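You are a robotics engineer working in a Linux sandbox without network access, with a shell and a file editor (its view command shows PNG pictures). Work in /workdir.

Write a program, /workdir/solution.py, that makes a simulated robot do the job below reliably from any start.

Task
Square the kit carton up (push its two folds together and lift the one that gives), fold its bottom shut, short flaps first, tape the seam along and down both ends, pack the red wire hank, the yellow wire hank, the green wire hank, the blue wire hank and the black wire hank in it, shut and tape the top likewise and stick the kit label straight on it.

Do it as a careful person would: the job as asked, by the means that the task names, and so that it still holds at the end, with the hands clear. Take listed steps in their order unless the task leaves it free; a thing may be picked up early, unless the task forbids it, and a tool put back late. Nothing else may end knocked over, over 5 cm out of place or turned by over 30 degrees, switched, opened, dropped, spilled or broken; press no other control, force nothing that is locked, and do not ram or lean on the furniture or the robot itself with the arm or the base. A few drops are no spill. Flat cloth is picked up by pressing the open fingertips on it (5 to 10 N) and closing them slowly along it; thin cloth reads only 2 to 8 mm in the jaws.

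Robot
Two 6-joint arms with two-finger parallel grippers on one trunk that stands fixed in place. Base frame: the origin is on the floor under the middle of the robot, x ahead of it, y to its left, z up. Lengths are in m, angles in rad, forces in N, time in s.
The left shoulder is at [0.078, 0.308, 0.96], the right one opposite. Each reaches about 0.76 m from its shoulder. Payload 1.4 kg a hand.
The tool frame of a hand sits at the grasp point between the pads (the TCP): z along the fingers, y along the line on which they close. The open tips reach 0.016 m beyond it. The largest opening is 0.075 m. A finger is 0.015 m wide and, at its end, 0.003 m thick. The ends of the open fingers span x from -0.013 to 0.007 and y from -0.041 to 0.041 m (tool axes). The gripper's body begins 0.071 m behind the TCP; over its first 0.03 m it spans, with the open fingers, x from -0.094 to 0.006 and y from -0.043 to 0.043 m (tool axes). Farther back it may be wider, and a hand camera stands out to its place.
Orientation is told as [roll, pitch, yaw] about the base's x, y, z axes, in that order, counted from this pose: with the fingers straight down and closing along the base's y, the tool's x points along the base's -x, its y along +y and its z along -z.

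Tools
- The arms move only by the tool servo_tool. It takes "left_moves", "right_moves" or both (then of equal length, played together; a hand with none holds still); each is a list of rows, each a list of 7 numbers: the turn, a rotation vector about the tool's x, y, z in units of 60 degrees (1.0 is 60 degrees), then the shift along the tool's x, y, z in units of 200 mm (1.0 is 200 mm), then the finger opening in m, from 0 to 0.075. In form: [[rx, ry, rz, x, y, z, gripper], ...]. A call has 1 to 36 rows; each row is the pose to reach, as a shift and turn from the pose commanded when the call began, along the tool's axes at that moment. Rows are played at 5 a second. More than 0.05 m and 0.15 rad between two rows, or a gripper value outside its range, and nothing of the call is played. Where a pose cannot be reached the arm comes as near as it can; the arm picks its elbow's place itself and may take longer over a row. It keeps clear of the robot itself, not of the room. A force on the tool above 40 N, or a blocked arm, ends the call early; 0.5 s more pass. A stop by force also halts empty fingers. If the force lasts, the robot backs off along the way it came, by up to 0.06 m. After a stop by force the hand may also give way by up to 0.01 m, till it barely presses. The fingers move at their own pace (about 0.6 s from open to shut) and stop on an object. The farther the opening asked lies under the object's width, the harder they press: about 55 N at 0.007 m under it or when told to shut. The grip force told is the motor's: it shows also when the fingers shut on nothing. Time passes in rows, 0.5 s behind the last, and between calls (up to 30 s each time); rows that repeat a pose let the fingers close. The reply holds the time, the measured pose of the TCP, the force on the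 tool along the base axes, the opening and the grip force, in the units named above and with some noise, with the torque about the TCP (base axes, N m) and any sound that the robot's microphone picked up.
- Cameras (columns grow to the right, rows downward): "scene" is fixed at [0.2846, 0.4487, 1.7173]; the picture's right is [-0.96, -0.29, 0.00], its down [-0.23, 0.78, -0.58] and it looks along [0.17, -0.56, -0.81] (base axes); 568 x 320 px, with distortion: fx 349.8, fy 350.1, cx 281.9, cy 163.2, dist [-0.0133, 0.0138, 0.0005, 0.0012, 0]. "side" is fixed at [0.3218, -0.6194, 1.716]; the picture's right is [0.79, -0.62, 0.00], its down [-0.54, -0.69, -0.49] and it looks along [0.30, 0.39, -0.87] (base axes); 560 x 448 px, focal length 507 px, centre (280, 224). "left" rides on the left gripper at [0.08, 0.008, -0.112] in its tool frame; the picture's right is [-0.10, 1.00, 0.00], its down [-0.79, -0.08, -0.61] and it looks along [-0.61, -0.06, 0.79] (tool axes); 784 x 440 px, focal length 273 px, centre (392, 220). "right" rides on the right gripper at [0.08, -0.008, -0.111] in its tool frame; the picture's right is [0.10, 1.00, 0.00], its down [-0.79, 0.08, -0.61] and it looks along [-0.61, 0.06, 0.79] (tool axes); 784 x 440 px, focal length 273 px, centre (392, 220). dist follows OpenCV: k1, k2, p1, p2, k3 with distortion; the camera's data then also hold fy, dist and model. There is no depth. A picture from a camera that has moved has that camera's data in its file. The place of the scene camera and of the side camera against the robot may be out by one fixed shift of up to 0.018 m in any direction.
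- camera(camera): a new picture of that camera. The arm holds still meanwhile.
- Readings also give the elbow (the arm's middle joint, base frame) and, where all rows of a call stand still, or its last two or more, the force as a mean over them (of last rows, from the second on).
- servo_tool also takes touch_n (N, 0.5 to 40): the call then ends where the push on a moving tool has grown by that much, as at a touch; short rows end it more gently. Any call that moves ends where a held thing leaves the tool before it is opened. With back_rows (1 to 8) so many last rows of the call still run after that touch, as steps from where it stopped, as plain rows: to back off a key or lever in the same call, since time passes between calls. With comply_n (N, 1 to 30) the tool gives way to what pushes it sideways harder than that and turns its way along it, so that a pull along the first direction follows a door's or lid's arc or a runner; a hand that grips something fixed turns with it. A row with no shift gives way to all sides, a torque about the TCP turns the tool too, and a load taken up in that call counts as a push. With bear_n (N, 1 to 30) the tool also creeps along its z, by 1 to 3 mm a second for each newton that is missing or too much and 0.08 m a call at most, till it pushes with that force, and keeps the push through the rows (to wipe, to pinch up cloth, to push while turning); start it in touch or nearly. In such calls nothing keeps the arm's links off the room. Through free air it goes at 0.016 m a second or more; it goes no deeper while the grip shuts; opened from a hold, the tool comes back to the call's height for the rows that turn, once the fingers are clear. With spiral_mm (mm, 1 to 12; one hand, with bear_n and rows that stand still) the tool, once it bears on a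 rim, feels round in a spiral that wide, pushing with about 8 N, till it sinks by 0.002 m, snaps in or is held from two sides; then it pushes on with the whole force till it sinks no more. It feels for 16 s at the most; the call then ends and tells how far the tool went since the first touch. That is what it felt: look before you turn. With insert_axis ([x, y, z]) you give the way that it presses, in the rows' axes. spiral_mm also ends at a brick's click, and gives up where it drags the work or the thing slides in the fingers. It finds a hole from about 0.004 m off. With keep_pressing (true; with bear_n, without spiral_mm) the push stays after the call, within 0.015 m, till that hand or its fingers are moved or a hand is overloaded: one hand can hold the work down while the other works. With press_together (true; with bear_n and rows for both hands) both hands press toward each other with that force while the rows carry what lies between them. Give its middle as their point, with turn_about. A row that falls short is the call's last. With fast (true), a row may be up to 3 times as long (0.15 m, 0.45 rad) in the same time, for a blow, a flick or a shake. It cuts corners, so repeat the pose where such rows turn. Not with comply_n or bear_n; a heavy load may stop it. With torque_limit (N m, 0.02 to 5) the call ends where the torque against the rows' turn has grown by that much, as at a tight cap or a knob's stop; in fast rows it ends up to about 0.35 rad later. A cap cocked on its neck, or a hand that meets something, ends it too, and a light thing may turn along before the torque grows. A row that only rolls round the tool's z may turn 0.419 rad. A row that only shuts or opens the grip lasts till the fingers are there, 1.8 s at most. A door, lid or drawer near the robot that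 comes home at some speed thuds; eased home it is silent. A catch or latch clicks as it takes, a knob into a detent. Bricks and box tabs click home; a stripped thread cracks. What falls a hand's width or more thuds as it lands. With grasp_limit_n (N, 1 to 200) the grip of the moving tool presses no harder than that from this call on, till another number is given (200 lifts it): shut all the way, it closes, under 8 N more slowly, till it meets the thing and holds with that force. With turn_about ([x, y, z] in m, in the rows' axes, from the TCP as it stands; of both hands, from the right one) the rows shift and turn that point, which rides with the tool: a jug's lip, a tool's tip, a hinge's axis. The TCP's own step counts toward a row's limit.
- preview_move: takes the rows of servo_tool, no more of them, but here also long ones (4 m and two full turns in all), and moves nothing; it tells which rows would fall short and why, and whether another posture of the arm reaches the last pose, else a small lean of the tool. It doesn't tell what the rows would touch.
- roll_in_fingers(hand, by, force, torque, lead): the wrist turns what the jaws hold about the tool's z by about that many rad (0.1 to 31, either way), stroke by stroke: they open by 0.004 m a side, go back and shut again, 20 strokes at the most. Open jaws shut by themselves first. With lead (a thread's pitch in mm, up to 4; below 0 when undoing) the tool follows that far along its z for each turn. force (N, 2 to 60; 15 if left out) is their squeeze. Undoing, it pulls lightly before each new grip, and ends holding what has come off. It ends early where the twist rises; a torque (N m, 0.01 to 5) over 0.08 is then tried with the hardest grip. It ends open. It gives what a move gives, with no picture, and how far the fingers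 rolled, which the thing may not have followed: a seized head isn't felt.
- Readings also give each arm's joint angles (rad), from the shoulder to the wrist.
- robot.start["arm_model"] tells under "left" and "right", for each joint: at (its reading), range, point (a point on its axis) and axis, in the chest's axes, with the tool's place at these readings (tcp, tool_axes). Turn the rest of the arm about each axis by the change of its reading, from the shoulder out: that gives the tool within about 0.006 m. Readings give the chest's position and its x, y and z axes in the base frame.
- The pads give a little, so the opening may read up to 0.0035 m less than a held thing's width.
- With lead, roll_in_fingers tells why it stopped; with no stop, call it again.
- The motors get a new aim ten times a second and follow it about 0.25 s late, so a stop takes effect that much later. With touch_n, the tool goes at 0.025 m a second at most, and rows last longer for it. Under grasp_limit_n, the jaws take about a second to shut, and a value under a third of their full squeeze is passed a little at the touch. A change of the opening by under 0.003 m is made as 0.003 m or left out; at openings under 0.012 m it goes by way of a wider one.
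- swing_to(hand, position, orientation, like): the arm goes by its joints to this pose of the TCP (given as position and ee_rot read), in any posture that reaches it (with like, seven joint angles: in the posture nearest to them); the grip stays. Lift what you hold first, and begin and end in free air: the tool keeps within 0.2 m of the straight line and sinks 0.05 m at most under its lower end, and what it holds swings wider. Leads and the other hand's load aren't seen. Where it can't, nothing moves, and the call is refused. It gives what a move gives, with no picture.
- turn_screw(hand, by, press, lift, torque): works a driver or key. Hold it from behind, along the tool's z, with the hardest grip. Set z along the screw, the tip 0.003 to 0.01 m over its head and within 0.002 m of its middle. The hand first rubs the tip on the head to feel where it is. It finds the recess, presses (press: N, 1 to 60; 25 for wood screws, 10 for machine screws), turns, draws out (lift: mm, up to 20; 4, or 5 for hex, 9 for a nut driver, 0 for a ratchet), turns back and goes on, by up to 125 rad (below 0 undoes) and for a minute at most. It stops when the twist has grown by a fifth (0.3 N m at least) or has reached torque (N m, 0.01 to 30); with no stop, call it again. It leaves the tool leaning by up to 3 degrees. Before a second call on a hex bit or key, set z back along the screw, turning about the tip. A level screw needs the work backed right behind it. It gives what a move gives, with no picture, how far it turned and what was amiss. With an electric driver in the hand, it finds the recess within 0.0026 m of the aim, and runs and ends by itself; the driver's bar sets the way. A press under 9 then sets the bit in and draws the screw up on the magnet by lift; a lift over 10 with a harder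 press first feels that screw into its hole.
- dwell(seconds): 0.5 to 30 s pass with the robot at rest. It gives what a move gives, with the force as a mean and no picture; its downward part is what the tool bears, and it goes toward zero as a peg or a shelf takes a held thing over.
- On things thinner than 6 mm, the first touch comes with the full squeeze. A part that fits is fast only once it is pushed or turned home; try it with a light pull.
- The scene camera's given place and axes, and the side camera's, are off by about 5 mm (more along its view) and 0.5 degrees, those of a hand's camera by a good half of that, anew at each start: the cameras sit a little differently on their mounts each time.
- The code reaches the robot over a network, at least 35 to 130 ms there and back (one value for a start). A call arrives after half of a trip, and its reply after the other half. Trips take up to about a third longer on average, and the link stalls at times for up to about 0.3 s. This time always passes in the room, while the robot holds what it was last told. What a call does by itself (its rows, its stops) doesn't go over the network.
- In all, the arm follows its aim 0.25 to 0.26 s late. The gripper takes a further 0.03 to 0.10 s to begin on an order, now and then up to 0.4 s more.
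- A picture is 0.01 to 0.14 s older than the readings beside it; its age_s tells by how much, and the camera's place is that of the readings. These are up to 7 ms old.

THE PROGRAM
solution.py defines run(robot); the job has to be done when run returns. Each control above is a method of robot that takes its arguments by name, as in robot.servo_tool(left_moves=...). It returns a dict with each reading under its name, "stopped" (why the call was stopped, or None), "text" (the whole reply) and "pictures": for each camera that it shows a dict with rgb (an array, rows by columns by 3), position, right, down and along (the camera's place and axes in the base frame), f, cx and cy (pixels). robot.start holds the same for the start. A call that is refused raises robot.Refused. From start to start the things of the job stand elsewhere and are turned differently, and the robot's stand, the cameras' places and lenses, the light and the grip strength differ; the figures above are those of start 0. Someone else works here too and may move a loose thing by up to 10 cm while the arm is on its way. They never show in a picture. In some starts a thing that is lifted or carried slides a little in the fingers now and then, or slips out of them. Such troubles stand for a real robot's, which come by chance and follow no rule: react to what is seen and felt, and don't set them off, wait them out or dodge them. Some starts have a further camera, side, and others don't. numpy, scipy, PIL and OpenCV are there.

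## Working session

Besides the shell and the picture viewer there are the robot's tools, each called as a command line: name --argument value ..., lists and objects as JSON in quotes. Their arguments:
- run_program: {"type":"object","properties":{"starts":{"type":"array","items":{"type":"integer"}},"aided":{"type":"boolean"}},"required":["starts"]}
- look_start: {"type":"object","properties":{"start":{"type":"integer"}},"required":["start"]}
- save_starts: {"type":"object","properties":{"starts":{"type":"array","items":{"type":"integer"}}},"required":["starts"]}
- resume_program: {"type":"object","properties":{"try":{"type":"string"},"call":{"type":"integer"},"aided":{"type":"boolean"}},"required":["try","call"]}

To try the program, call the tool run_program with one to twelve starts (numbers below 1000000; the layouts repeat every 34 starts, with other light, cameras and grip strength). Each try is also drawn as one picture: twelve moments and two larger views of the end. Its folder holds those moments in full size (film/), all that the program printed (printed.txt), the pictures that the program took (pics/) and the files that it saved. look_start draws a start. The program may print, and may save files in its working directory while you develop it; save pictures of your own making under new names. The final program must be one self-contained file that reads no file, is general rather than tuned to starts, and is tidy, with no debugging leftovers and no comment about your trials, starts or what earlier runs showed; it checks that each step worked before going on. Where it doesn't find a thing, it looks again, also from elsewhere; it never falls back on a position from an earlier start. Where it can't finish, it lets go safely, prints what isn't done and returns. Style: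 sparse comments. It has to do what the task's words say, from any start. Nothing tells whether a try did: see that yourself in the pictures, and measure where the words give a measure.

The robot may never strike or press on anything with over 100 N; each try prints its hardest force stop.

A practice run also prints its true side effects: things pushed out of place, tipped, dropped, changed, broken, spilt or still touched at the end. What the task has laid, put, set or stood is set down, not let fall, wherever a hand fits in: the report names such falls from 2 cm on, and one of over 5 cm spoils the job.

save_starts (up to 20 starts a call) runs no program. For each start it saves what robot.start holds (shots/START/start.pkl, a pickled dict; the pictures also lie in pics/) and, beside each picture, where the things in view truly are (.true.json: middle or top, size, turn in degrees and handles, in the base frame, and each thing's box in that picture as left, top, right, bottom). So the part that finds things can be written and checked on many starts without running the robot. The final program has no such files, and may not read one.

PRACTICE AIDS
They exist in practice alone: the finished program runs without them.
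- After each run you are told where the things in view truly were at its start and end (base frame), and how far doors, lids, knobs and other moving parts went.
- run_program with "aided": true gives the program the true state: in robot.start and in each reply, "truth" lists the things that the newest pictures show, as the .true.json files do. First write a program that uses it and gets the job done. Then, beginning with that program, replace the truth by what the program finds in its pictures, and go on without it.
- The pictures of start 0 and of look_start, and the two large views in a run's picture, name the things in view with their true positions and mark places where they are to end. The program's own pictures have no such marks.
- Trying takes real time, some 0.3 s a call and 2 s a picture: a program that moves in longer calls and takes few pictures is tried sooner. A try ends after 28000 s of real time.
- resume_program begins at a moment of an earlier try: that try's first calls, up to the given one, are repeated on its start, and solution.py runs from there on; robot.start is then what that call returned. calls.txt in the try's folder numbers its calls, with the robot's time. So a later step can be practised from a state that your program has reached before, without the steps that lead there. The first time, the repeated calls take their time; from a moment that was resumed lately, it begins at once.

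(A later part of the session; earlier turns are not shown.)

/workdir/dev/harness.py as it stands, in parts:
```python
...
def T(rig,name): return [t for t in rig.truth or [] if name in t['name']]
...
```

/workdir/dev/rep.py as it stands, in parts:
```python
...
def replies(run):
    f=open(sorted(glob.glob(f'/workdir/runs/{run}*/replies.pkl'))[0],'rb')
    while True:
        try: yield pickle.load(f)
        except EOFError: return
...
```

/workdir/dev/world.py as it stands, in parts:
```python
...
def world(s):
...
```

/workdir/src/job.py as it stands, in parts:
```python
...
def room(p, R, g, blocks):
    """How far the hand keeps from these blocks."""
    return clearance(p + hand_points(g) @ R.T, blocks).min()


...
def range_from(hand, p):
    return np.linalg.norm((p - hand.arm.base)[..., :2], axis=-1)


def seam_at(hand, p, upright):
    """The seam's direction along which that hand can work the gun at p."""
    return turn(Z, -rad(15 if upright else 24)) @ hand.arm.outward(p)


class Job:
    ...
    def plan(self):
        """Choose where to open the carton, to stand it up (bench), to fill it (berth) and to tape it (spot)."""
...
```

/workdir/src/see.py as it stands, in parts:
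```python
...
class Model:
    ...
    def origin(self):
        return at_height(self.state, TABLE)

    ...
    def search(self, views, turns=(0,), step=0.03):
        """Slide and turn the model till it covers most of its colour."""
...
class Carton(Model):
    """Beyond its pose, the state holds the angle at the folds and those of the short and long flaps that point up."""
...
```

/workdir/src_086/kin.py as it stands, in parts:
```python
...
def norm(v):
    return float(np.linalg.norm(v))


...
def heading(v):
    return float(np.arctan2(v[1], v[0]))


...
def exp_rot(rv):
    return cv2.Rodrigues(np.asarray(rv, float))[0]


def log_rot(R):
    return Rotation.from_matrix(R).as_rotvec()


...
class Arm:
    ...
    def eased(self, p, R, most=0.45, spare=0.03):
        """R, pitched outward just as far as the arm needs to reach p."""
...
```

```bash
cd /workdir && cat dev/mk.sh && ls dev && cat dev/dry.py dev/world.py dev/off.py dev/rep.py dev/sum.py dev/lg.sh dev/dd.sh
```

```text
#!/bin/bash
# mk.sh RUN CALL "steps" [-]  (RUN = s: from the start); extra code on stdin if the last arg is -
cd /workdir
{ echo "import sys; sys.path.insert(0,'/workdir/dev')"; echo "from harness import *"
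  [ "${@: -1}" = - ] && cat
  echo "def run(robot):"
  if [ "$1" = s ]; then echo "    play(robot,[$2])"; else echo "    play(robot,[$3],ck=('$1',$2))"; fi; } > solution.py
python -c "import solution" && python -m pyflakes src/job.py 2>/dev/null | grep -v "import \*\|may be undefined"; true
__pycache__
crop.py
dd.sh
dry.py
ed.py
geo.py
gunerr.py
harness.py
lay.py
lg.sh
mk.sh
off.py
ortho.py
rep.py
sheet.py
sum.py
t15.py
t16.py
t17.py
t18.py
t19.py
t20.py
t21.py
t22.py
t23.py
t24.py
t25.py
t26.py
t27.py
t28.py
t29.py
t30.py
t31.py
t32.py
t33.py
t34.py
t35.py
t36.py
t40.py
t41.py
t42.py
t43.py
t44.py
t45.py
t46.py
t47.py
t48.py
vis.py
world.py
"""Ideal robot and eyes: reach of all steps in each layout."""
from world import *
import io,contextlib
ALL=['plan','clear_hanks','square_up','stand_up','fold_short','fold_long','seal','tip_over','set_upright','pack','fold_short','fold_long','seal','stick_label','finish']
def dry(s,steps=ALL):
    J=world(s); rig,E=J.rig,J.eyes; log=[]
    for h in rig.hands: h.p,h.R=J.home(h)[:2]; h.pos,h.rot=h.p,h.R
    def play(plans,**k):
        for h in plans:
            h.q=h.goal; h.pos,h.rot=h.p,h.R; g0=h.g; h.g=plans[h][-1][1]; w=where()
            if g0!=h.g: h.opening=h.g or (.05 if any(n in w for n in('hank','put_in')) else .0217 if 'gun' in w else 0)
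            if h.side=='left' and 'squeeze' in w:
                c,u=E.carton.origin,E.carton.axes[:,0]; h.pos=h.pos-u*max(0,(tip_of(h)-c)@u+.172)
        return True
    old=rig.move
    def move(paths,**k):
        w=where(1)
        for h,path in paths.items():
            p,R=h.p,h.R
            for b in path if k.get('step')!=.045 else path[-1:]:
                p,R=p if b[0] is None else b[0],R if b[1] is None else b[1]; Re=h.arm.eased(p,R)
                g=h.g if b[2] is None else b[2]; fx=E.label.blocks()[:1]+E.fixtures()[-1:]+([] if 'gun' in w or h.weight else E.gun.blocks())
                log.append((w,h.side,h.arm.ik(p,Re)[1],np.degrees(norm(log_rot(R.T@Re))),p,room(p,Re,g,TRUNK),1 if 'label' in w else room(p,Re,g,fx)))
        return old(paths,**k)
    rig.play,rig.move,rig.settle,rig.call=play,move,lambda *a,**k:None,lambda *a,**k:{}
    def see_carton(g,*a): E.carton=copy(g); return True
    J.tape_shows=lambda:J.fly({J.right:(lambda c,s,w:(c-.17*s-.04*w+.1*Z,facing(s,10),OPEN))(*J.lid()),J.left:J.gaze(J.left,J.lid()[0]+.06*J.lid()[2])}) or True; oldt=J.tape; J.tape=lambda:oldt() or True
    E.see_carton=see_carton; E.see_hank=lambda *a:True; E.see_fixture=lambda *a:True; E.butt=lambda:0*X; E.look=lambda *a:[]
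    E.borne_out=lambda *a:True; Label.search=Label.refine=lambda s,*a,**k:s
    def draw(hand,c,height,old=J.draw_in): old(hand,c,height); E.hanks[c]=E.hanks[c]-.08*hand.arm.outward(E.hanks[c])
    J.shows_in_box=lambda c:True; J.draw_in=draw; err=''
    with contextlib.redirect_stdout(io.StringIO()):
        for st in steps:
            try: getattr(J,st)()
            except Failed as e: err=f'{st} {e} '+traceback.format_exc().split('job.py", line ')[-1].split('\n')[0]; break
    return J,log,err
if __name__=='__main__':
    for s in map(int,sys.argv[1:]) if sys.argv[1:] else range(34):
        J,log,err=dry(s); bad={}
        near_={}
        for w,h,m,e,p,b,f in log:
            if b<.012: near_['B'+w+h[0]]=min(near_.get('B'+w+h[0],99),round(b*1000))
            if f<.005: near_['F'+w+h[0]]=min(near_.get('F'+w+h[0],99),round(f*1000))
            if m<0 or e>16: k=w+h[0]; bad[k]=min(bad.get(k,(1,0)),(round(m*100),-round(e)))
        print(s,err,' '.join(f'{k}{v[0]}/{-v[1]}' for k,v in bad.items()),*[f'{k}={v}' for k,v in near_.items()])
"""Offline: a job with true places and rough table edges for each layout."""
from geo import *
from lay import things
import types
def world(s):
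    f=f'/workdir/out/world{s}.pkl'; st=pickle.load(open(f'/workdir/shots/{s}/start.pkl','rb'))
    job=Job(Rig(types.SimpleNamespace(start=st))); E=job.eyes; th=things(s); g=lambda n:[t for t in th if t['name']==n or n in('gun','hank') and n in t['name']]
    if g('kit carton'): t=g('kit carton')[0]; a=rad(t['yaw']); E.carton=flat_at(vec(*t['centre'])+.0715*az(a),a)
    else: E.carton=flat_at(vec(.42,-.2,0),rad(-173))
    if g('gun'): t=g('gun')[0]; a=rad(t['yaw']); E.gun=Gun(*(vec(*t['centre'])+.0345*az(a)+.008*cross(Z,az(a)))[:2],a)
    else:
        fg=f'/workdir/out/gun{s}.pkl'
        if not os.path.exists(fg): pickle.dump(E.find_gun([E.view(k,p,0) for k,p in st['pictures'].items()]).state,open(fg,'wb'))
        E.gun=Gun(*pickle.load(open(fg,'rb')))
    t=g('kit label')[0]; E.label=Label(*t['centre'][:2],rad(t['yaw']+90))
    E.hanks={c:at_height(t['centre'],HANK_Z) for c,t in zip(COLOURS,g('hank'))}
    if not os.path.exists(f):
        E.map_table([E.view(k,p,0) for k,p in st['pictures'].items()]*4); pickle.dump((E.front,E.side,E.back),open(f,'wb'))
    E.front,E.side,E.back=pickle.load(open(f,'rb'))
    return job
if __name__=='__main__':
    for s in range(34):
        E=world(s).eyes; print(s,np.round([E.front,E.side,E.back],2),E.gun.state.round(2),end='; ')
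"""Offline: a job as it was at a checkpoint, and the views of that run."""
from rep import *
import types
def job_at(run,ck):
    st=pickle.load(open('/workdir/shots/0/start.pkl','rb')); J=Job(Rig(types.SimpleNamespace(start=st))); restore(J,(run,ck)); return J
def views(J,run,a,b,*cams):
    out=[]
    for f in sorted(glob.glob(f'/workdir/runs/{run}/c[0-9]*.pkl')):
        n,cam=f.split('/')[-1][1:-4].split('_')
        if a<=int(n)<=b and (not cams or cam in cams):
            p=pickle.load(open(f,'rb')); p['rgb']=cv2.imread(f[:-3]+'jpg')[:,:,::-1].copy(); v=J.eyes.view(cam,p,0); v.rgb,v.n=p['rgb'],int(n); out.append(v)
    return out
def patch(v,o,a,b,na,nb):
    P=o+np.linspace(0,1,na)[None,:,None]*a+np.linspace(0,1,nb)[:,None,None]*b; uv=v.project(P).astype('f4')
    return cv2.remap(v.rgb,uv[...,0],uv[...,1],cv2.INTER_LINEAR)
from harness import *
def replies(run):
    f=open(sorted(glob.glob(f'/workdir/runs/{run}*/replies.pkl'))[0],'rb')
    while True:
        try: yield pickle.load(f)
        except EOFError: return
if __name__=='__main__':
    last={}
    for n,name,k,r,h in replies(sys.argv[1]):
        for t in r.get('truth') or []:
            if any(a in t['name'] for a in sys.argv[2:]) and norm(vec(*t['centre'])-last.get(t['name'],0*X))>.004: print(n,t['name'],t['centre'],t.get('yaw'),t.get('tilt')); last[t['name']]=vec(*t['centre'])
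import sys,glob,re
# sum.py RUN [v]: one line a step
for d in sorted(glob.glob(f'/workdir/runs/{sys.argv[1]}*')):
    try: L=open(d+'/log.txt').read().split('\n')
    except OSError: print(d,'no log'); continue
    o=d.split('/')[-1]+':'; fits=[]; t=0
    def flush():
        global o,fits
        if fits: o+=f' [{len(fits)}x s{min(f[0] for f in fits)} m{max(f[1] for f in fits)*100:.0f}]'
        fits=[]
    for l in L:
        m=re.match(r'#\d+ t(\d+)',l); t=m[1] if m else t
        if l.startswith('=='): flush(); o+=' '+l[3:] if l[3:] not in('report','plan','survey','finish') else ''
        elif l.startswith('CHECKP'): flush(); o+='@'+l.split()[1] if not o.endswith('@'+l.split()[1]) else ''
        elif l.startswith('Carton'):
            m=re.search(r'\] (\d+) \[(\S+) +(\S+?) *\]$',l); fits.append((int(m[1]),max(float(m[2]),float(m[3]))))
        elif l.startswith(('Gun','Label')): o+=' '+l[0]+re.search(r'\] (\d+ \[.*)$',l)[1].replace('0.','.')
        elif l.startswith(('cover','heard','skew','survey','Failed','kin.Failed','left','right')) or 'Error' in l: o+=' {'+re.sub(r' +',' ',l.split(' butt')[0]).replace('0.','.')+'}'
        elif 'STOP' in l: o+=' STOP'+l.split()[0]+':'+l.split()[2]
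        elif 'out of reach' in l: o+=' REACH'+l.split()[0]+':'+l.split()[2]+'('+(re.findall(r'row \d+: ([^;)]*)',l) or [''])[0][:40]+')'
        elif 'REFUSED' in l: o+=' REFUSED'+l.split()[0]
        elif l.startswith('#') and ('thud' in l or 'held' in l or 'left the' in l): o+=' !'+l.split()[0]+':'+l.split()[2]
    flush(); print(o,'t',t,'\n')
#!/bin/bash
cd /workdir; d=$(ls -d runs/${2:-}* | tail -1); echo $d; cat $d/log.txt | sed 's/ o0.0 / /g; s/{.stops so far.*//; s/STOP stopped in row/STOP/; s/\([^0-9]\)0\.\([0-9]\)/\1.\2/g; s/\. / /g; s/\.\]/]/g; s/the force on the tool passed its limit/force/; s/the arm was blocked.*/blocked/' | sed "s/ o.02[12][0-9]*//; s/ {.stopped in.*|/ |/" | grep -v "cam [a-z]*$\|CHECKP" | cut -c1-${1:-190} | head -${H:-70}
cd /workdir/dev; (python dry.py $(seq 0 16) > ../out/d1.txt 2>&1 & python dry.py $(seq 17 33) > ../out/d2.txt 2>&1; wait); cat ../out/d1.txt ../out/d2.txt | cut -c1-300 | grep -v "^[0-9]* *$" | tail -40
```

```bash
cd /workdir && cat dev/harness.py dev/ed.py dev/crop.py dev/sheet.py; nproc; free -g | head -2; du -sh runs; df -h /workdir | tail -1
```

```text
"""Development only: logging, checkpoints."""
import sys; sys.path[:0]=['/workdir/src','/workdir/dev']
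import pickle,time,os,glob,json,re,traceback
from job import *
import see,motion,job as jobmod
np.set_printoptions(precision=3,suppress=True,linewidth=200)
STD={'stopped','text','time_s','chest position','chest axes','truth','pictures','taken'}
def short(n): return ''.join(w[0] for w in n.replace('kit carton ','').replace('back','Kack').split()).upper()
def truth_line(tr):
    out=[];ang=[]
    for t in tr or []:
        if t['name']=='kit carton': out.append(f"C{t['centre']} yaw{t.get('yaw')} tilt{t.get('tilt')}")
        elif 'now' in t: ang.append(f"{short(t['name'])}={t['now']:.0f}") if abs(t['now'])>=0.5 and short(t['name']) not in('KW',) else 0
    return ' '.join(out+sorted(ang))
def tidy(o): return re.sub(r'(?<=\S) +(?=[\d\]-])',' ',o).replace('[ ','[')
def where(up=0):
    fs=[f for f in traceback.extract_stack() if f.filename.endswith(('job.py','solution.py')) and not (up and f.name in('fly','over','confirm','roll','through','land'))]
    return f'{fs[-1].name}:{fs[-1].lineno}' if fs else ''
class LogRig(Rig):
    def __init__(s,robot):
        super().__init__(robot); s.n=0; s.was={}; s.truth=robot.start.get('truth'); s.f=open('replies.pkl','wb'); s.seen=list(s.truth or [])
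    def call(s,name,**k):
        s.n+=1
        try: r=super().call(name,**k)
        except s.robot.Refused as e:
            print(f'#{s.n} {name} REFUSED',e); raise
        pickle.dump((s.n,name,k,{a:b for a,b in r.items() if a!='pictures'},{h.side:dict(vars(h)) for h in s.hands}),s.f); s.f.flush()
        if r.get('truth'):
            s.truth=r['truth']; s.seen=[t for t in s.seen if t['name'] not in [u['name'] for u in s.truth]]+s.truth
        if name=='camera':
            p=r['pictures'][k['camera']]
            cv2.imwrite(f"c{s.n:03d}_{k['camera']}.jpg",p['rgb'][:,:,::-1],[1,97])
            pickle.dump({a:b for a,b in p.items() if a!='rgb'},open(f"c{s.n:03d}_{k['camera']}.pkl",'wb'))
            o=f"#{s.n} cam {k['camera']}"
        else: o=f"#{s.n} t{r.get('time_s')} {where()} "+('' if name=='servo_tool' else name)
        for H in s.hands:
            h=H.side
            if (h+'_moves' in k or k.get('hand')==h or name=='dwell') and h+'_position' in r:
                o+=f" {h[0].upper()}{H.pos} F{H.force.round()} o{H.opening} e{((H.pos-H.p)*1000).round().astype(int)}{np.degrees(log_rot(H.rot@H.R.T)).round().astype(int)}"
        ex={a:b for a,b in r.items() if a not in STD and not a.startswith(('left_','right_')) and 'joints allow' not in a and a!='stops so far'}
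        if r.get('stopped'): o+=f" STOP {r['stopped']}"
        if ex: o+=f" {ex}"
        tl=truth_line(r.get('truth'))
        cur=dict(re.findall(r'([A-Z]+)=(-?\d+)',tl)); head=re.match(r'C\[.*?tilt\S+',tl); cur['C']=head[0] if head else s.was.get('C','')
        num=lambda t:vec(*map(float,re.findall(r'-?\d+\.?\d*',t)))
        new={k:v for k,v in cur.items() if v and (k not in s.was or np.abs((num(v)-num(s.was[k]))*((1e3,1e3,1e3,1,1) if k=='C' else 1)).max()>1.5)}
        if new: o+='  | '+' '.join(v if k=='C' else f'{k}={v}' for k,v in new.items()); s.was.update(new)
        print(tidy(o),flush=True); return r
def T(rig,name): return [t for t in rig.truth or [] if name in t['name']]
class Keep(pickle.Pickler):
    def persistent_id(s,o): return 'rig' if isinstance(o,Rig) else 'eyes' if isinstance(o,Eyes) else o.side if isinstance(o,Hand) else None
def save(job):
    rig=job.rig
    Keep(open(f'ck{rig.n}.pkl','wb')).dump((rig.n,rig.heard,[vars(h) for h in rig.hands],{k:v for k,v in vars(job.eyes).items() if k!='views'},vars(job))); print('CHECKPOINT',rig.n)
def restore(job,ck):
    rig=job.rig
    class Take(pickle.Unpickler):
        def persistent_load(s,k): return {'rig':rig,'eyes':job.eyes,'left':rig.left,'right':rig.right}[k]
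    rig.n,rig.heard,hands,eyes,own=Take(open(sorted(glob.glob(f'/workdir/runs/{ck[0]}*/ck{ck[1]}.pkl'))[0],'rb')).load()
    for h,d in zip(rig.hands,hands): vars(h).update(d)
    vars(job.eyes).update(eyes); vars(job).update(own)
def _print(*a,**k): builtins.print(*[round(float(x),3) if isinstance(x,float) else x for x in a],**k)
import builtins; see.print=jobmod.print=_print
def play(robot,steps,ck=None,make=LogRig):
    if make is LogRig: sys.stdout=open('log.txt','w',buffering=1)
    job=Job(make(robot))
    if robot.start.get('truth') and not hasattr(Job,'tape0'):
        Job.tape0=Job.tape
        def tape(s): snap(s,'scene'); return s.tape0()
        Job.tape=tape
    if ck: restore(job,ck)
    for st in steps:
        name,*args=st if isinstance(st,tuple) else (st,); print('==',getattr(name,'__name__',name),*args)
        try: (name(job,*args) if callable(name) else getattr(job,name)(*args))
        except Exception as e:
            print(traceback.format_exc()[-900:]); print('FAILED',repr(e),file=sys.__stdout__); break
        save(job)
    return job
def report(job):
    E=job.eyes; th=job.rig.seen; o=''
    HK=[vec(*t['centre']) for t in th if 'hank' in t['name']]
    if HK: o+='hk '+' '.join(f"{c[:3]}{min(((p-h)[:2]*1000 for h in HK),key=norm).round().astype(int)}" for c,p in E.hanks.items())
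    for t in th:
        a=rad(t.get('yaw',0)); u=az(a)
        if t['name']=='kit carton' and E.carton.rest=='lying': m,p=E.carton,vec(*t['centre'])+.0715*u
        elif 'gun' in t['name']: m,p=E.gun,vec(*t['centre'])+.0345*u+.008*cross(Z,u)
        elif t['name']=='kit label': m,p,a=E.label,vec(*t['centre']),a+np.pi/2
        else: continue
        o+=f" {type(m).__name__}{(((m.state[:3]-p)@turn(Z,a))[:2]*1000).round().astype(int)}{np.degrees(wrap(m.state[2]-a)):.1f}"
    print(tidy(o))
def snap(job,*cams):
    for c in cams or ('left','right','scene'): job.rig.call('camera',camera=c)
def watch(job,where_,*cams):
    """take pictures after every move made in the named functions"""
    rig=job.rig; old=rig.play
    def play_(plans,**k):
        ok=old(plans,**k)
        if where().split(':')[0] in where_: snap(job,*cams)
        return ok
    rig.play=play_
def ends(job):
    """look at both end walls"""
    rig,L,R=job.rig,job.left,job.right; c,s,w=job.lid()
    rig.travel({R:[(c-.17*s-.04*w+.12*Z,facing(s,10),OPEN),(c-.17*s-.03*w-.01*Z,facing(s,10),OPEN)],
                L:[(L.p+.05*Z,None,None),(c+.15*s+.1*w+.05*Z,tool_axes(leaning(L.arm.outward(c+.15*s+.1*w),30),x=unit(w+.7*s)),OPEN)]})
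    snap(job,'right','left')
    rig.travel({R:[(c-.17*s-.04*w+.12*Z,None,None)],L:[(L.p+.08*Z,None,None)]})
ALL=['survey',report,'plan','clear_hanks','square_up','stand_up','fold_short','fold_long','seal','tip_over','set_upright','pack','fold_short','fold_long','seal','stick_label','finish']
def rest(name,second=False):
    i=[k for k,n in enumerate(ALL) if n==name][-1 if second else 0]; return ALL[i:]
class Ed:
    def __init__(s,p): s.p='/workdir/src/'+p; s.t=open(s.p).read()
    def __enter__(s): return s
    def __exit__(s,e,*a):
        if e is None: open(s.p,'w').write(s.t)
    def sub(s,a,b,n=1):
        assert s.t.count(a)>=1,a
        assert n==0 or s.t.count(a)==n,(s.t.count(a),a)
        s.t=s.t.replace(a,b)
    def span(s,a,b,new):
        i=s.t.index(a); j=s.t.index(b,i+1) if b else len(s.t); s.t=s.t[:i]+new+s.t[j:]
import sys,cv2,numpy as np,glob,os,pickle
from ortho import proj
# crop.py run x y z half_m cols [numbers|cams] : pictures cut round a point
run=sorted(glob.glob(f'/workdir/runs/{sys.argv[1]}*'))[-1]; P=np.array(sys.argv[2:5],float); half=float(sys.argv[5]); cols=int(sys.argv[6]); sel=sys.argv[7:]
fs=sorted(glob.glob(run+'/c*.jpg'),key=lambda f:int(os.path.basename(f)[1:].split('_')[0])); ims=[]; S=min(500,1560//cols)
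cams=[s for s in sel if s.isalpha()]; nums=[s.split('-') for s in sel if not s.isalpha()]
for f in fs:
    b=os.path.basename(f); n=int(b[1:].split('_')[0])
    if cams and not any(c in b for c in cams) or nums and not any(int(a[0])<=n<=int(a[-1]) for a in nums): continue
    p=pickle.load(open(f[:-3]+'pkl','rb')); im=cv2.imread(f); al=P-p['position']; d=np.linalg.norm(al); al/=d
    r=np.cross(al,[0,0,1.]); r/=np.linalg.norm(r); dn=np.cross(al,r); g=np.linspace(-half,half,S)
    uv,z=proj(p,P+g[None,:,None]*r+g[:,None,None]*dn); uv[z<0.01]=-9
    o=cv2.remap(im,uv[...,0].astype('f4'),uv[...,1].astype('f4'),cv2.INTER_CUBIC); o=(np.clip(o/max(np.percentile(o,97),60),0,1.1)**0.8*225).astype('u1')
    cv2.putText(o,b[1:-4],(4,16),0,0.55,(0,255,255),1); ims.append(o)
while len(ims)%cols: ims.append(ims[0]*0)
cv2.imwrite('/workdir/out/a.png',np.vstack([np.hstack(ims[i:i+cols]) for i in range(0,len(ims),cols)]))
import sys,cv2,numpy as np,glob,os
# sheet.py run cols scale n1 n2 ...   (hand pictures are turned upright)
run=sorted(glob.glob(f'/workdir/runs/{sys.argv[1]}*'))[-1]; cols=int(sys.argv[2]); sc=float(sys.argv[3])
sel=sys.argv[4:]
fs=sorted(glob.glob(run+'/c*.jpg'),key=lambda f:int(os.path.basename(f)[1:].split('_')[0]))
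def ok(f):
    b=os.path.basename(f); n=int(b[1:].split('_')[0])
    cams=[s for s in sel if s.isalpha()]; nums=[s for s in sel if not s.isalpha()]
    if cams and not any(c in b for c in cams): return False
    if not nums: return True
    for s in nums:
        a=s.split('-')
        if int(a[0])<=n<=int(a[-1]): return True
ims=[]
for f in filter(ok,fs):
    im=cv2.imread(f)
    if 'left' in f or 'right' in f: im=im[::-1,::-1]
    m=np.percentile(im,97); im=(np.clip(im/max(m,60),0,1.1)**0.8*225).astype('u1')
    k=min(784/im.shape[1],440/im.shape[0])*sc
    im=cv2.resize(im,None,fx=k,fy=k,interpolation=cv2.INTER_AREA if k<1 else cv2.INTER_CUBIC)
    cv2.putText(im,os.path.basename(f)[1:-4],(4,16),0,0.55,(0,255,255),1); ims.append(im)
H=max(i.shape[0] for i in ims);W=max(i.shape[1] for i in ims)
ims=[cv2.copyMakeBorder(i,0,H-i.shape[0],0,W-i.shape[1],0) for i in ims]
while len(ims)%cols: ims.append(ims[0]*0)
cv2.imwrite('/workdir/out/a.png',np.vstack([np.hstack(ims[i:i+cols]) for i in range(0,len(ims),cols)]))
print(run,len(ims))
2
               total        used        free      shared  buff/cache   available
Mem:               3           0           3           0           0           3
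2.2G	runs
/dev/vda        252G  3.9G   78G   5% /
```

```bash
cd /workdir && ls runs | tail -14; H=75 dev/lg.sh 200 090_start44 | tail -5 >/dev/null; grep -n "" runs/090_start44*/log.txt | sed -n '/== square_up/,$p' | grep -v "cam " | cut -d: -f2- | sed 's/\([^0-9]\)0\.\([0-9]\)/\1.\2/g' | cut -c1-190 | head -50
```

```text
089_start64
089_start66
090_start35
090_start43
090_start44
090_start46
090_start49
090_start54
090_start55
090_start56
090_start59
090_start60
090_start64
090_start66
== square_up
#55 t96.7 fly:93  L[.352 -.162 .855] F[7. -11. -2.] o.0 e[-6 -2 -4][0 1 -1] R[.43 -.342 .857] F[2. 0. 4.] o.0 e[-1 0 -2][0 0 0]
Carton lying [ .403 -.253] [-4.  2. -0.  0. -0.  0.] 183 [.04 0.  ]
#60 t99.1 land:306  L[.35 -.16 .771] F[0. -2. 4.] o.0 e[-8 0 -7][1 1 -1] R[.428 -.341 .774] F[1. 0. 4.] o.0 e[-4 1 -4][0 1 0]
#61 t101.2 land:309  L[.354 -.167 .766] F[-2. 2. 8.] o.0 e[-4 -7 10][-1 0 -1] R[.439 -.342 .767] F[-2. -0. 11.] o.0 e[7 0 11][0 -2 1]  | KBF=1 C[.34, -.251, .742] yaw-2.0 tilt0
#62 t105.1 slide_flat:299  L[.415 -.123 .763] F[-9. 8. 15.] o.0 e[-6 -5 5][-1 2 -2] R[.345 -.3 .767] F[5. -6. 3.] o.0 e[29 -15 9][-4 -7 0]  | LTF=0 C[.346, -.171, .742] yaw-49.0 tilt0
#63 t106.5 slide_flat:300  L[.417 -.123 .791] F[-0. 0. -5.] o.0 e[-4 -4 3][-1 1 -1] R[.32 -.287 .789] F[-0. 0. -5.] o.0 e[4 -2 1][-1 -1 1]  | C[.343, -.167, .742] yaw-51.0 tilt0
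#64 t109.4 slide_flat:301  L[.283 -.028 .963] F[5. -5. 2.] o.0 e[-4 -2 2][-1 1 -2] R[.313 -.276 1.004] F[-0. -2. -4.] o.0 e[2 1 3][0 -1 0]
Carton lying [ .388 -.221] [-51.   2.   0.   0.  -0.   0.] 207 [.09 0.  ]
#69 t113.9 fly:93  L[.346 -.127 .855] F[-5. 9. 0.] o.0 e[-4 -2 -3][0 1 -1] R[.411 -.318 .857] F[-1. 2. 4.] o.0 e[-2 -1 -2][0 1 0]
Carton lying [ .387 -.222] [-51.   2.   0.  -0.  -0.  -0.] 176 [.05 .04]
#74 t116.2 land:306  L[.344 -.126 .772] F[1. -0. 4.] o.0 e[-6 -1 -6][0 1 -1] R[.41 -.317 .777] F[0. 1. 4.] o.0 e[-3 0 -1][0 1 0]
#75 t118.3 land:309  L[.345 -.128 .765] F[-2. 3. 11.] o.0 e[-5 -3 8][0 1 -1] R[.412 -.317 .768] F[-3. -0. 14.] o.0 e[-1 1 12][2 0 0]
#76 t122.4 slide_flat:299  L[.352 -.168 .763] F[-5. 17. 19.] o.0 e[16 27 5][5 -1 2] R[.319 -.349 .768] F[6. -4. 4.] o.0 e[46 -26 10][-6 -11 1]
#77 t123.8 slide_flat:300  L[.336 -.192 .786] F[1. 1. -6.] o.0 e[-1 2 -2][1 0 -1] R[.275 -.328 .788] F[-1. -0. -5.] o.0 e[2 -4 -1][-1 -1 0]
#78 t127.2 slide_flat:301  L[.253 -.035 .962] F[6. -7. 3.] o.0 e[3 2 1][0 -1 -1] R[.261 -.292 1.003] F[-1. -1. -4.] o.0 e[1 1 2][0 0 0]
Carton lying [ .338 -.277] [-78.   2.   0.   0.   0.  -0.] 208 [.07 .04]
#83 t131.3 fly:93  L[.32 -.177 .852] F[-4. 8. 2.] o.0 e[-2 0 -6][0 0 -1] R[.336 -.376 .858] F[0. 0. 4.] o.0 e[-2 -1 0][0 0 0]
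Carton lying [ .337 -.28 ] [-78.   2.   0.   0.   0.  -0.] 158 [.04 .07]
#88 t133.7 land:306  L[.318 -.174 .771] F[1. -0. 3.] o.0 e[-4 3 -8][1 0 -1] R[.334 -.375 .777] F[1. 0. 4.] o.0 e[-4 1 -1][0 1 0]
#89 t135.7 land:309  L[.32 -.179 .767] F[-3. 5. 10.] o.0 e[-2 -2 10][0 0 -1] R[.342 -.376 .767] F[-3. -3. 16.] o.0 e[4 0 11][1 -2 0]
#90 t138.4 slide_flat:299  L[.332 -.129 .764] F[3. -9. 3.] o.0 e[-4 -14 6][-2 -1 -3] R[.334 -.329 .768] F[3. -6. 8.] o.0 e[28 -14 10][-3 -7 0]
#91 t139.8 slide_flat:300  L[.331 -.12 .79 ] F[0. -0. -6.] o.0 e[-5 -5 1][-1 1 -2] R[.31 -.316 .789] F[0. 0. -5.] o.0 e[4 -1 1][0 -1 1]
#92 t142.9 slide_flat:301  L[.246 -.04 .962] F[7. -6. 2.] o.0 e[-3 -3 1][0 0 -2] R[.263 -.292 1.003] F[2. -1. -3.] o.0 e[3 1 3][0 -1 0]
Carton lying [ .341 -.223] [-81.   2.  -0.   0.   0.   0.] 196 [.08 0.  ]
#97 t147.2 fly:93  L[.323 -.125 .855] F[-6. 7. -0.] o.0 e[-4 -2 -3][0 1 -1] R[.339 -.324 .857] F[0. 1. 4.] o.0 e[-1 0 -1][0 0 0]
Carton lying [ .341 -.223] [-81.   2.   0.   0.   0.  -0.] 167 [.05 .01]
#102 t149.5 land:306  L[.32 -.122 .772] F[-0. -1. 3.] o.0 e[-7 1 -6][0 1 -1] R[.337 -.323 .777] F[-0. 1. 4.] o.0 e[-4 0 -1][0 1 0]
#103 t151.6 land:309  L[.322 -.124 .766] F[-4. 4. 13.] o.0 e[-5 -1 9][0 1 -1] R[.339 -.323 .767] F[-5. -4. 20.] o.0 e[-1 0 11][2 0 0]
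#104 t154.3 slide_flat:299  L[.326 -.134 .763] F[-8. 13. 19.] o.0 e[-8 6 5][2 2 -1] R[.327 -.334 .768] F[7. -1. 4.] o.0 e[24 -2 9][0 -6 2]  | C[.335, -.164, .742] yaw-85.0 tilt0
#105 t155.7 slide_flat:300  L[.331 -.144 .791] F[1. 1. -4.] o.0 e[-3 -3 3][0 0 -1] R[.308 -.332 .791] F[-0. 1. -6.] o.0 e[6 0 3][0 -2 1]  | C[.335, -.165, .742] yaw-87.0 tilt0
#106 t158.6 slide_flat:301  L[.247 -.039 .962] F[6. -6. 3.] o.0 e[-3 -2 1][0 0 -2] R[.262 -.291 1.003] F[0. -1. -4.] o.0 e[2 2 2][0 -1 0]
Carton lying [ .338 -.236] [-87.   2.  -0.   0.   0.   0.] 210 [.07 .01]
#111 t163.1 fly:93  L[.322 -.045 .853] F[-7. 6. 1.] o.0 e[0 0 -1][0 0 0] R[.342 -.437 .855] F[-7. 6. 1.] o.0109 e[0 -3 -1][-1 0 0]
Carton lying [ .336 -.235] [-87.   2.   0.   0.   0.   0.] 196 [.02 .01]
#116 t165.4 land:306  L[.316 -.042 .77 ] F[1. 1. 4.] o.0 e[-4 2 -4][1 1 0] R[.339 -.433 .775] F[2. -1. 2.] o.0109 e[-2 0 -2][0 0 0]
#117 t167.5 land:309  L[.318 -.044 .755] F[0. 2. 8.] o.0 e[-2 0 3][0 0 0] R[.34 -.434 .759] F[-1. 1. 8.] o.0109 e[-1 -1 5][0 0 0]
#118 t168.7 land:309  L[.318 -.044 .755] F[-2. 4. 12.] o.0 e[-2 0 8][0 0 0] R[.34 -.434 .759] F[-1. 0. 10.] o.0108 e[-1 -1 10][0 0 0]
#119 t170.2 squeeze_open:337  L[.316 -.047 .756] F[-7. 17. 13.] o.0 e[-3 17 1][3 2 0] R[.339 -.434 .76 ] F[-3. 3. 0.] o.0109 e[-1 -1 1][0 0 0]
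#120 t171.2 squeeze_open:337  L[.316 -.048 .756] F[-6. 18. 13.] o.0 e[-3 20 1][4 2 0] R[.339 -.434 .76 ] F[-4. 4. 1.] o.0109 e[-1 -1 1][0 0 0]
#121 t172.3 squeeze_open:337  L[.316 -.048 .756] F[-7. 18. 13.] o.0 e[-3 20 1][4 2 0] R[.339 -.435 .76 ] F[-3. 3. -0.] o.0109 e[-1 -1 1][0 0 0]
#122 t173.3 squeeze_open:337  L[.316 -.048 .756] F[-6. 19. 14.] o.0 e[-3 20 1][4 2 0] R[.339 -.435 .76 ] F[-4. 3. 1.] o.0109 e[-1 -1 1][0 0 0]
#123 t174.3 squeeze_open:337  L[.316 -.048 .756] F[-7. 18. 13.] o.0 e[-3 20 1][4 2 0] R[.339 -.435 .76 ] F[-3. 3. 0.] o.0109 e[-1 -1 1][0 0 0]
#124 t175.4 squeeze_open:337  L[.316 -.048 .756] F[-6. 18. 13.] o.0 e[-3 20 1][4 2 0] R[.339 -.435 .76 ] F[-3. 3. 0.] o.0109 e[-1 -1 1][0 0 0]
#125 t176.4 squeeze_open:337  L[.316 -.048 .756] F[-6. 18. 13.] o.0 e[-3 20 1][4 2 0] R[.339 -.435 .76 ] F[-3. 3. 0.] o.0109 e[-1 -1 1][0 0 0]
#126 t177.5 squeeze_open:337  L[.316 -.048 .756] F[-6. 18. 14.] o.0 e[-3 20 1][4 2 0] R[.339 -.435 .76 ] F[-3. 3. 0.] o.0109 e[-1 -1 1][0 0 0]
#127 t178.7 squeeze_open:347  L[.32 -.067 .766] F[3. -2. -1.] o.0 e[4 -20 11][-5 -2 -1] R[.329 -.411 .77 ] F[0. -2. 3.] o.0109 e[-10 25 11][6 2 0]
#128 t180.0 squeeze_open:350  L[.319 -.101 .784] F[-1. 2. -3.] o.0 e[3 -53 29][-13 -4 -4] R[.314 -.372 .788] F[0. -1. 2.] o.0109 e[-25 63 28][15 7 -1]  | C[.335, -.161, .742] yaw-88.0 tilt0
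span .323 .247
#129 t181.4 squeeze_open:358  L[.314 -.063 .761] F[0. -6. 0.] o.0 e[-2 -15 6][-4 -1 -2] R[.333 -.425 .765] F[-1. 1. -2.] o.0109 e[-6 10 6][3 1 0]
```

```bash
cd /workdir/dev && cat > t50.py <<'E'
from rep import *
rows=[]
for d in sorted(glob.glob('/workdir/runs/08[5-9]_*')+glob.glob('/workdir/runs/090_*')):
    if not os.path.exists(d+'/replies.pkl'): continue
    log={int(l.split()[0][1:]):l.split()[2] for l in open(d+'/log.txt') if l.startswith('#') and len(l.split())>2} if os.path.exists(d+'/log.txt') else {}
    prev=None
    for n,name,k,r,H in replies(d.split('/')[-1]):
        if name=='servo_tool' and prev:
            for s in SIDES:
                if s+'_moves' in k:
                    h=H[s]; p0,R0=h['told'].tcp(h['command']); m=np.array(k[s+'_moves'])
                    i=len(m)-1
                    if r['stopped']:
                        g=re.search(r'row (\d+)',r['stopped']); i=int(g[1])-1 if g else i
                    pc,Rc=p0+R0@m[i,3:6]/5,R0@exp_rot(m[i,:3]*np.pi/3)
                    q=(prev[s]['q'] if r['stopped'] else h['q']); p,R=h['told'].tcp(h['q']); pp,Rp=h['told'].tcp(prev[s]['q'])
                    rows.append((d.split('/')[-1],n,log.get(n),s,r['stopped'],norm(pc-p),norm(log_rot(R.T@Rc)),norm(p-pp),norm(pc-p0),i+1,len(m),norm(pc-pp),norm(log_rot(Rp.T@Rc))))
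        if name!='camera' or prev is None: prev=H
ok=[x for x in rows if not x[4]]
for key in (5,6):
    for x in sorted(ok,key=lambda x:-x[key])[:8]: print('ok',x[:4],np.round(x[5:9],3))
for x in rows:
    if x[4] and 'block' in x[4] and x[5]>.03: print(x[:4],np.round(x[5:9],3),x[9:11],np.round(x[11:],3))
print([x[4] for x in rows if x[4] and 'block' in x[4]][-1])
E
python t50.py | cut -c1-170
```

```text
ok ('086_start10', 113, 'slide_flat:275', 'left') [0.132 0.294 0.143 0.222]
ok ('086_start10', 159, 'slide_flat:275', 'left') [0.131 0.328 0.023 0.131]
ok ('090_start66', 429, 'fold_long:515', 'left') [0.129 0.315 0.056 0.082]
ok ('086_start20', 375, 'fold_long:479', 'left') [0.128 0.295 0.037 0.139]
ok ('090_start66', 201, 'fold_long:515', 'left') [0.123 0.296 0.062 0.079]
ok ('090_start44', 149, 'squeeze_open:350', 'left') [0.123 0.435 0.    0.007]
ok ('086_start10', 215, 'slide_flat:275', 'left') [0.122 0.302 0.028 0.121]
ok ('090_start55', 424, 'tape:631', 'left') [0.12  0.386 0.067 0.163]
ok ('090_start35', 66, 'squeeze_open:350', 'left') [0.12  0.438 0.    0.007]
ok ('090_start44', 149, 'squeeze_open:350', 'left') [0.123 0.435 0.    0.007]
ok ('090_start44', 149, 'squeeze_open:350', 'right') [0.1   0.416 0.014 0.014]
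ok ('090_start35', 65, 'squeeze_open:350', 'left') [0.113 0.414 0.002 0.035]
ok ('090_start35', 67, 'squeeze_open:350', 'left') [0.113 0.414 0.    0.007]
ok ('090_start44', 148, 'squeeze_open:350', 'left') [0.116 0.411 0.002 0.036]
ok ('090_start55', 429, 'roll:615', 'right') [0.04  0.41  0.006 0.01 ]
ok ('090_start44', 150, 'squeeze_open:350', 'left') [0.116 0.41  0.    0.007]
('086_start10', 114, 'slide_flat:276', 'left') [0.106 0.279 0.017 0.148] (6, 6) [0.122 0.315]
('086_start12', 64, 'squeeze_open:333', 'left') [0.116 0.412 0.004 0.035] (2, 2) [0.113 0.402]
('086_start12', 64, 'squeeze_open:333', 'right') [0.106 0.391 0.005 0.034] (2, 2) [0.102 0.376]
('086_start17', 110, 'squeeze_open:333', 'left') [0.113 0.393 0.004 0.033] (2, 2) [0.11  0.382]
('086_start17', 110, 'squeeze_open:333', 'right') [0.104 0.397 0.005 0.027] (2, 2) [0.1   0.382]
('086_start20', 81, 'squeeze_open:333', 'left') [0.107 0.376 0.004 0.031] (2, 2) [0.103 0.368]
('086_start20', 81, 'squeeze_open:333', 'right') [0.097 0.371 0.005 0.026] (2, 2) [0.094 0.36 ]
('090_start46', 65, 'squeeze_open:350', 'left') [0.111 0.394 0.004 0.033] (2, 2) [0.107 0.387]
('090_start46', 65, 'squeeze_open:350', 'right') [0.104 0.374 0.004 0.03 ] (2, 2) [0.1   0.366]
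('090_start55', 77, 'squeeze_open:350', 'left') [0.107 0.378 0.004 0.032] (2, 2) [0.103 0.367]
('090_start55', 77, 'squeeze_open:350', 'right') [0.108 0.41  0.005 0.026] (2, 2) [0.104 0.397]
('090_start60', 90, 'squeeze_open:350', 'left') [0.117 0.399 0.004 0.035] (2, 2) [0.113 0.389]
('090_start60', 90, 'squeeze_open:350', 'right') [0.112 0.456 0.004 0.029] (2, 2) [0.109 0.441]
('090_start66', 117, 'squeeze_open:350', 'left') [0.118 0.417 0.005 0.007] (2, 2) [0.113 0.404]
('090_start66', 117, 'squeeze_open:350', 'right') [0.108 0.428 0.01  0.016] (2, 2) [0.107 0.412]
('090_start66', 464, 'brace:621', 'left') [0.122 0.334 0.006 0.018] (2, 2) [0.117 0.316]
('090_start66', 489, 'seal:676', 'left') [0.142 0.359 0.055 0.192] (8, 8) [0.193 0.337]
('090_start66', 510, 'brace:621', 'left') [0.106 0.274 0.002 0.106] (4, 4) [0.107 0.277]
('090_start66', 515, 'tape:631', 'left') [0.13  0.328 0.07  0.167] (14, 14) [0.168 0.336]
stopped in row 14 (left hand): the arm was blocked; the commanded pose is now the measured one
```

```bash
cd /workdir/dev && cat > t51.py <<'E'
from world import *
import io,contextlib
for s in range(34):
    J=world(s); E=J.eyes; L,R=J.hands
    with contextlib.redirect_stdout(io.StringIO()): J.plan()
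    o=[]
    for up in (False,True):
        E.carton=Carton('upright' if up else 'inverted',J.spot,heading(seam_at(R,J.spot,up)),sealed=up)
        res=[]
        for b in (J.bar(-0.055,-0.015,0,11.5),J.bar(-0.06,0.05,0,12)):
            p,rot=b[0],L.arm.eased(b[0],b[1]); q,m=L.arm.ik(p,rot); pc,Rc=L.arm.tcp(q+L.sag(q,np.r_[b[3],0,0,0]))
            res.append((room(pc,Rc,0,TRUNK),norm(pc-p),m))
        res=np.array(res); o.append(f'room{res[:,0].min()*1000:4.0f} lead{res[:,1].max()*1000:4.0f} m{res[:,2].min():.2f}')
    print(s,J.spot[:2],f'rL{range_from(L,J.spot):.2f} rR{range_from(R,J.spot):.3f} front{E.front:.2f} back{E.back:.2f} lab',E.label.origin[:2].round(2),*o)
E
python t51.py; grep -h "meet the robot" ../runs/090_start55/log.txt | cut -c1-260 | head -4
```

```text
0 [ 0.49 -0.2 ] rL0.66 rR0.441 front0.33 back0.82 lab [ 0.63 -0.06] room 125 lead 100 m0.45 room  93 lead 112 m0.65
1 [ 0.47 -0.14] rL0.60 rR0.440 front0.25 back0.72 lab [0.56 0.17] room  92 lead  97 m0.98 room  51 lead 108 m0.89
2 [ 0.47 -0.14] rL0.60 rR0.440 front0.28 back0.78 lab [0.62 0.12] room  92 lead  97 m0.98 room  51 lead 108 m0.89
3 [ 0.47 -0.14] rL0.60 rR0.440 front0.34 back0.80 lab [ 0.63 -0.01] room  92 lead  97 m0.98 room  51 lead 108 m0.89
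4 [ 0.47 -0.14] rL0.60 rR0.440 front0.29 back0.75 lab [ 0.62 -0.01] room  92 lead  97 m0.98 room  51 lead 108 m0.89
5 [ 0.47 -0.14] rL0.60 rR0.440 front0.24 back0.78 lab [0.59 0.06] room  92 lead  97 m0.98 room  51 lead 108 m0.89
6 [ 0.47 -0.14] rL0.60 rR0.440 front0.29 back0.81 lab [0.63 0.03] room  92 lead  97 m0.98 room  51 lead 108 m0.89
7 [ 0.47 -0.14] rL0.60 rR0.440 front0.29 back0.77 lab [0.54 0.24] room  92 lead  97 m0.98 room  51 lead 108 m0.89
8 [ 0.47 -0.14] rL0.60 rR0.440 front0.25 back0.79 lab [0.58 0.04] room  92 lead  97 m0.98 room  51 lead 108 m0.89
9 [ 0.47 -0.14] rL0.60 rR0.440 front0.28 back0.79 lab [0.6 0.1] room  92 lead  97 m0.98 room  51 lead 108 m0.89
10 [ 0.49 -0.21] rL0.67 rR0.439 front0.19 back0.66 lab [ 0.51 -0.07] room 128 lead 101 m0.38 room  97 lead 112 m0.58
11 [ 0.47 -0.14] rL0.60 rR0.440 front0.19 back0.67 lab [0.54 0.05] room  92 lead  97 m0.98 room  51 lead 108 m0.89
12 [ 0.47 -0.14] rL0.60 rR0.440 front0.20 back0.67 lab [0.52 0.2 ] room  92 lead  97 m0.98 room  51 lead 108 m0.89
13 [ 0.47 -0.14] rL0.60 rR0.440 front0.29 back0.80 lab [0.64 0.02] room  92 lead  97 m0.98 room  51 lead 108 m0.89
14 [ 0.47 -0.14] rL0.60 rR0.440 front0.24 back0.72 lab [0.6  0.06] room  92 lead  97 m0.98 room  51 lead 108 m0.89
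15 [ 0.47 -0.14] rL0.60 rR0.440 front0.19 back0.67 lab [0.51 0.07] room  92 lead  97 m0.98 room  51 lead 108 m0.89
16 [ 0.47 -0.14] rL0.60 rR0.440 front0.28 back0.75 lab [0.6  0.03] room  92 lead  97 m0.98 room  51 lead 108 m0.89
17 [ 0.47 -0.14] rL0.60 rR0.440 front0.36 back0.87 lab [0.7  0.05] room  92 lead  97 m0.98 room  51 lead 108 m0.89
18 [ 0.44 -0.08] rL0.54 rR0.439 front0.27 back0.80 lab [ 0.64 -0.14] room  57 lead  95 m0.82 room   4 lead 104 m0.67
19 [ 0.47 -0.14] rL0.60 rR0.440 front0.29 back0.80 lab [0.6  0.13] room  92 lead  97 m0.98 room  51 lead 108 m0.89
20 [ 0.47 -0.14] rL0.60 rR0.440 front0.25 back0.77 lab [0.6  0.13] room  92 lead  97 m0.98 room  51 lead 108 m0.89
21 [ 0.4  -0.07] rL0.50 rR0.410 front0.25 back0.59 lab [0.59 0.22] room  31 lead  97 m0.62 room -23 lead 104 m0.50
22 [ 0.47 -0.14] rL0.60 rR0.440 front0.34 back0.85 lab [0.72 0.1 ] room  92 lead  97 m0.98 room  51 lead 108 m0.89
23 [ 0.47 -0.14] rL0.60 rR0.440 front0.23 back0.71 lab [0.57 0.07] room  92 lead  97 m0.98 room  51 lead 108 m0.89
24 [ 0.47 -0.14] rL0.60 rR0.440 front0.28 back0.81 lab [0.63 0.  ] room  92 lead  97 m0.98 room  51 lead 108 m0.89
25 [ 0.47 -0.14] rL0.60 rR0.440 front0.30 back0.81 lab [0.6  0.27] room  92 lead  97 m0.98 room  51 lead 108 m0.89
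26 [ 0.43 -0.11] rL0.55 rR0.416 front0.19 back0.61 lab [0.52 0.06] room  52 lead  97 m0.88 room  -0 lead 106 m0.74
27 [ 0.46 -0.11] rL0.57 rR0.443 front0.20 back0.66 lab [0.54 0.09] room  76 lead  95 m0.98 room  32 lead 106 m0.85
28 [ 0.47 -0.14] rL0.60 rR0.440 front0.24 back0.73 lab [0.58 0.1 ] room  92 lead  97 m0.98 room  51 lead 108 m0.89
29 [ 0.47 -0.14] rL0.60 rR0.440 front0.28 back0.82 lab [0.6  0.15] room  92 lead  97 m0.98 room  51 lead 108 m0.89
30 [ 0.47 -0.14] rL0.60 rR0.440 front0.19 back0.69 lab [0.55 0.11] room  92 lead  97 m0.98 room  51 lead 108 m0.89
31 [ 0.46 -0.11] rL0.57 rR0.443 front0.19 back0.65 lab [0.54 0.09] room  76 lead  95 m0.98 room  32 lead 106 m0.85
32 [ 0.49 -0.21] rL0.67 rR0.439 front0.25 back0.72 lab [ 0.58 -0.04] room 128 lead 101 m0.38 room  97 lead 112 m0.58
33 [ 0.47 -0.14] rL0.60 rR0.440 front0.21 back0.71 lab [0.48 0.2 ] room  92 lead  97 m0.98 room  51 lead 108 m0.89
#393 t603.1 fold_long:515  L[0.331 -0.089 0.845] F[-1. 6. 8.] o0.0 e[5 6 -2][1 0 2] {'left hand out of reach, approached as far as the arm can': "row 11 (row 11: the arm would meet the robot's body; short by 0.011 m and 0.035 rad)"}  | KTF=85 RTF=96
#418 t631.0 brace:621  L[0.337 -0.09 0.851] F[-1. -2. 7.] o0.0 e[6 -1 6][-1 -1 1] {'left hand out of reach, approached as far as the arm can': "row 3 (row 3: the arm would meet the robot's body; short by 0.015 m and 0.052 rad)"}  | FTF=81 KTF=75
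#424 t645.4 tape:631  L[0.29 -0.049 0.856] F[-0. -3. 9.] o0.0 e[1 -7 9][-2 -1 -1] {'left hand out of reach, approached as far as the arm can': "row 11 (row 11: the arm would meet the robot's body; short by 0.03 m and 0.105 rad)"}  | FTF=51 KTF=75 C[0.308, -0.1
```

```bash
cd /workdir/dev && cat > t50.py <<'E'
from rep import *
rows=[]
for d in sorted(glob.glob('/workdir/runs/086_*')+glob.glob('/workdir/runs/090_*')):
    if not os.path.exists(d+'/replies.pkl'): continue
    log={int(l.split()[0][1:]):l.split()[2] for l in open(d+'/log.txt') if l.startswith('#') and len(l.split())>2} if os.path.exists(d+'/log.txt') else {}
    prev=None
    for n,name,k,r,H in replies(d.split('/')[-1]):
        if name=='servo_tool' and prev:
            for s in SIDES:
                if s+'_moves' in k and (not r['stopped'] or s in r['stopped']):
                    h=H[s]; p0,R0=h['told'].tcp(h['command']); m=np.array(k[s+'_moves'])
                    i=len(m)-1
                    if r['stopped']:
                        g=re.search(r'row (\d+)',r['stopped']); i=int(g[1])-1 if g else i
                    pc,Rc=p0+R0@m[i,3:6]/5,R0@exp_rot(m[i,:3]*np.pi/3)
                    p,R=h['told'].tcp(h['q']); pp,Rp=h['told'].tcp(prev[s]['q'])
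                    rows.append((d.split('/')[-1][2:],n,log.get(n),s[0],r['stopped'],norm(pc-p),norm(p-pp),norm(pc-p0),norm(p0-pp),len(m)))
        if name!='camera' or prev is None: prev=H
print('lead moved cmdchange lead0 rows')
sel=[x for x in rows if not x[4] and x[5]>.095]
print(len(sel))
for w in sorted(set(x[2].split(':')[0] for x in sel)):
    a=np.array([x[5:] for x in sel if x[2].split(':')[0]==w]); print(w,len(a),'lead pct',np.percentile(a[:,0],[10,50,90,100]),'moved',np.percentile(a[:,1],[0,50]))
for x in sorted([x for x in sel if x[6]<.006],key=lambda x:-x[5])[:22]: print('ok',x[:4],np.round(x[5:],3))
E
python t50.py | cut -c1-170
```

```text
lead moved cmdchange lead0 rows
135
brace 29 lead pct [0.096 0.1   0.107 0.115] moved [0.002 0.004]
fold_long 21 lead pct [0.107 0.113 0.123 0.129] moved [0.037 0.06 ]
slide_flat 27 lead pct [0.103 0.112 0.118 0.132] moved [0.023 0.059]
squeeze_open 43 lead pct [0.097 0.1   0.113 0.123] moved [0.    0.002]
tape 15 lead pct [0.095 0.099 0.113 0.12 ] moved [0.067 0.068]
ok ('0_start44', 149, 'squeeze_open:350', 'l') [0.123 0.    0.007 0.116 2.   ]
ok ('0_start35', 66, 'squeeze_open:350', 'l') [0.12  0.    0.007 0.113 2.   ]
ok ('0_start44', 150, 'squeeze_open:350', 'l') [0.116 0.    0.007 0.123 2.   ]
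ok ('0_start44', 148, 'squeeze_open:350', 'l') [0.116 0.002 0.036 0.082 2.   ]
ok ('0_start66', 455, 'brace:621', 'l') [0.115 0.005 0.032 0.129 2.   ]
ok ('0_start66', 225, 'brace:621', 'l') [0.114 0.005 0.028 0.124 2.   ]
ok ('0_start35', 67, 'squeeze_open:350', 'l') [0.113 0.    0.007 0.12  2.   ]
ok ('0_start35', 65, 'squeeze_open:350', 'l') [0.113 0.002 0.035 0.08  2.   ]
ok ('0_start64', 47, 'squeeze_open:350', 'l') [0.11  0.    0.007 0.104 2.   ]
ok ('0_start54', 427, 'brace:621', 'l') [0.108 0.004 0.017 0.106 2.   ]
ok ('6_start17', 460, 'brace:548', 'l') [0.107 0.004 0.017 0.105 2.   ]
ok ('0_start66', 116, 'squeeze_open:350', 'l') [0.106 0.002 0.033 0.076 2.   ]
ok ('0_start66', 234, 'brace:621', 'l') [0.106 0.002 0.016 0.109 2.   ]
ok ('0_start59', 61, 'squeeze_open:350', 'l') [0.104 0.    0.006 0.098 2.   ]
ok ('6_start20', 182, 'brace:548', 'l') [0.104 0.005 0.029 0.116 2.   ]
ok ('0_start64', 46, 'squeeze_open:350', 'l') [0.104 0.002 0.033 0.073 2.   ]
ok ('0_start64', 48, 'squeeze_open:350', 'l') [0.104 0.    0.007 0.11  2.   ]
ok ('0_start64', 434, 'brace:621', 'l') [0.103 0.002 0.017 0.101 2.   ]
ok ('0_start43', 63, 'squeeze_open:350', 'l') [0.103 0.    0.006 0.097 2.   ]
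ok ('0_start54', 189, 'brace:621', 'l') [0.103 0.005 0.029 0.115 2.   ]
ok ('0_start54', 82, 'squeeze_open:350', 'l') [0.102 0.    0.006 0.097 2.   ]
ok ('0_start35', 171, 'brace:621', 'l') [0.102 0.004 0.029 0.115 2.   ]
```

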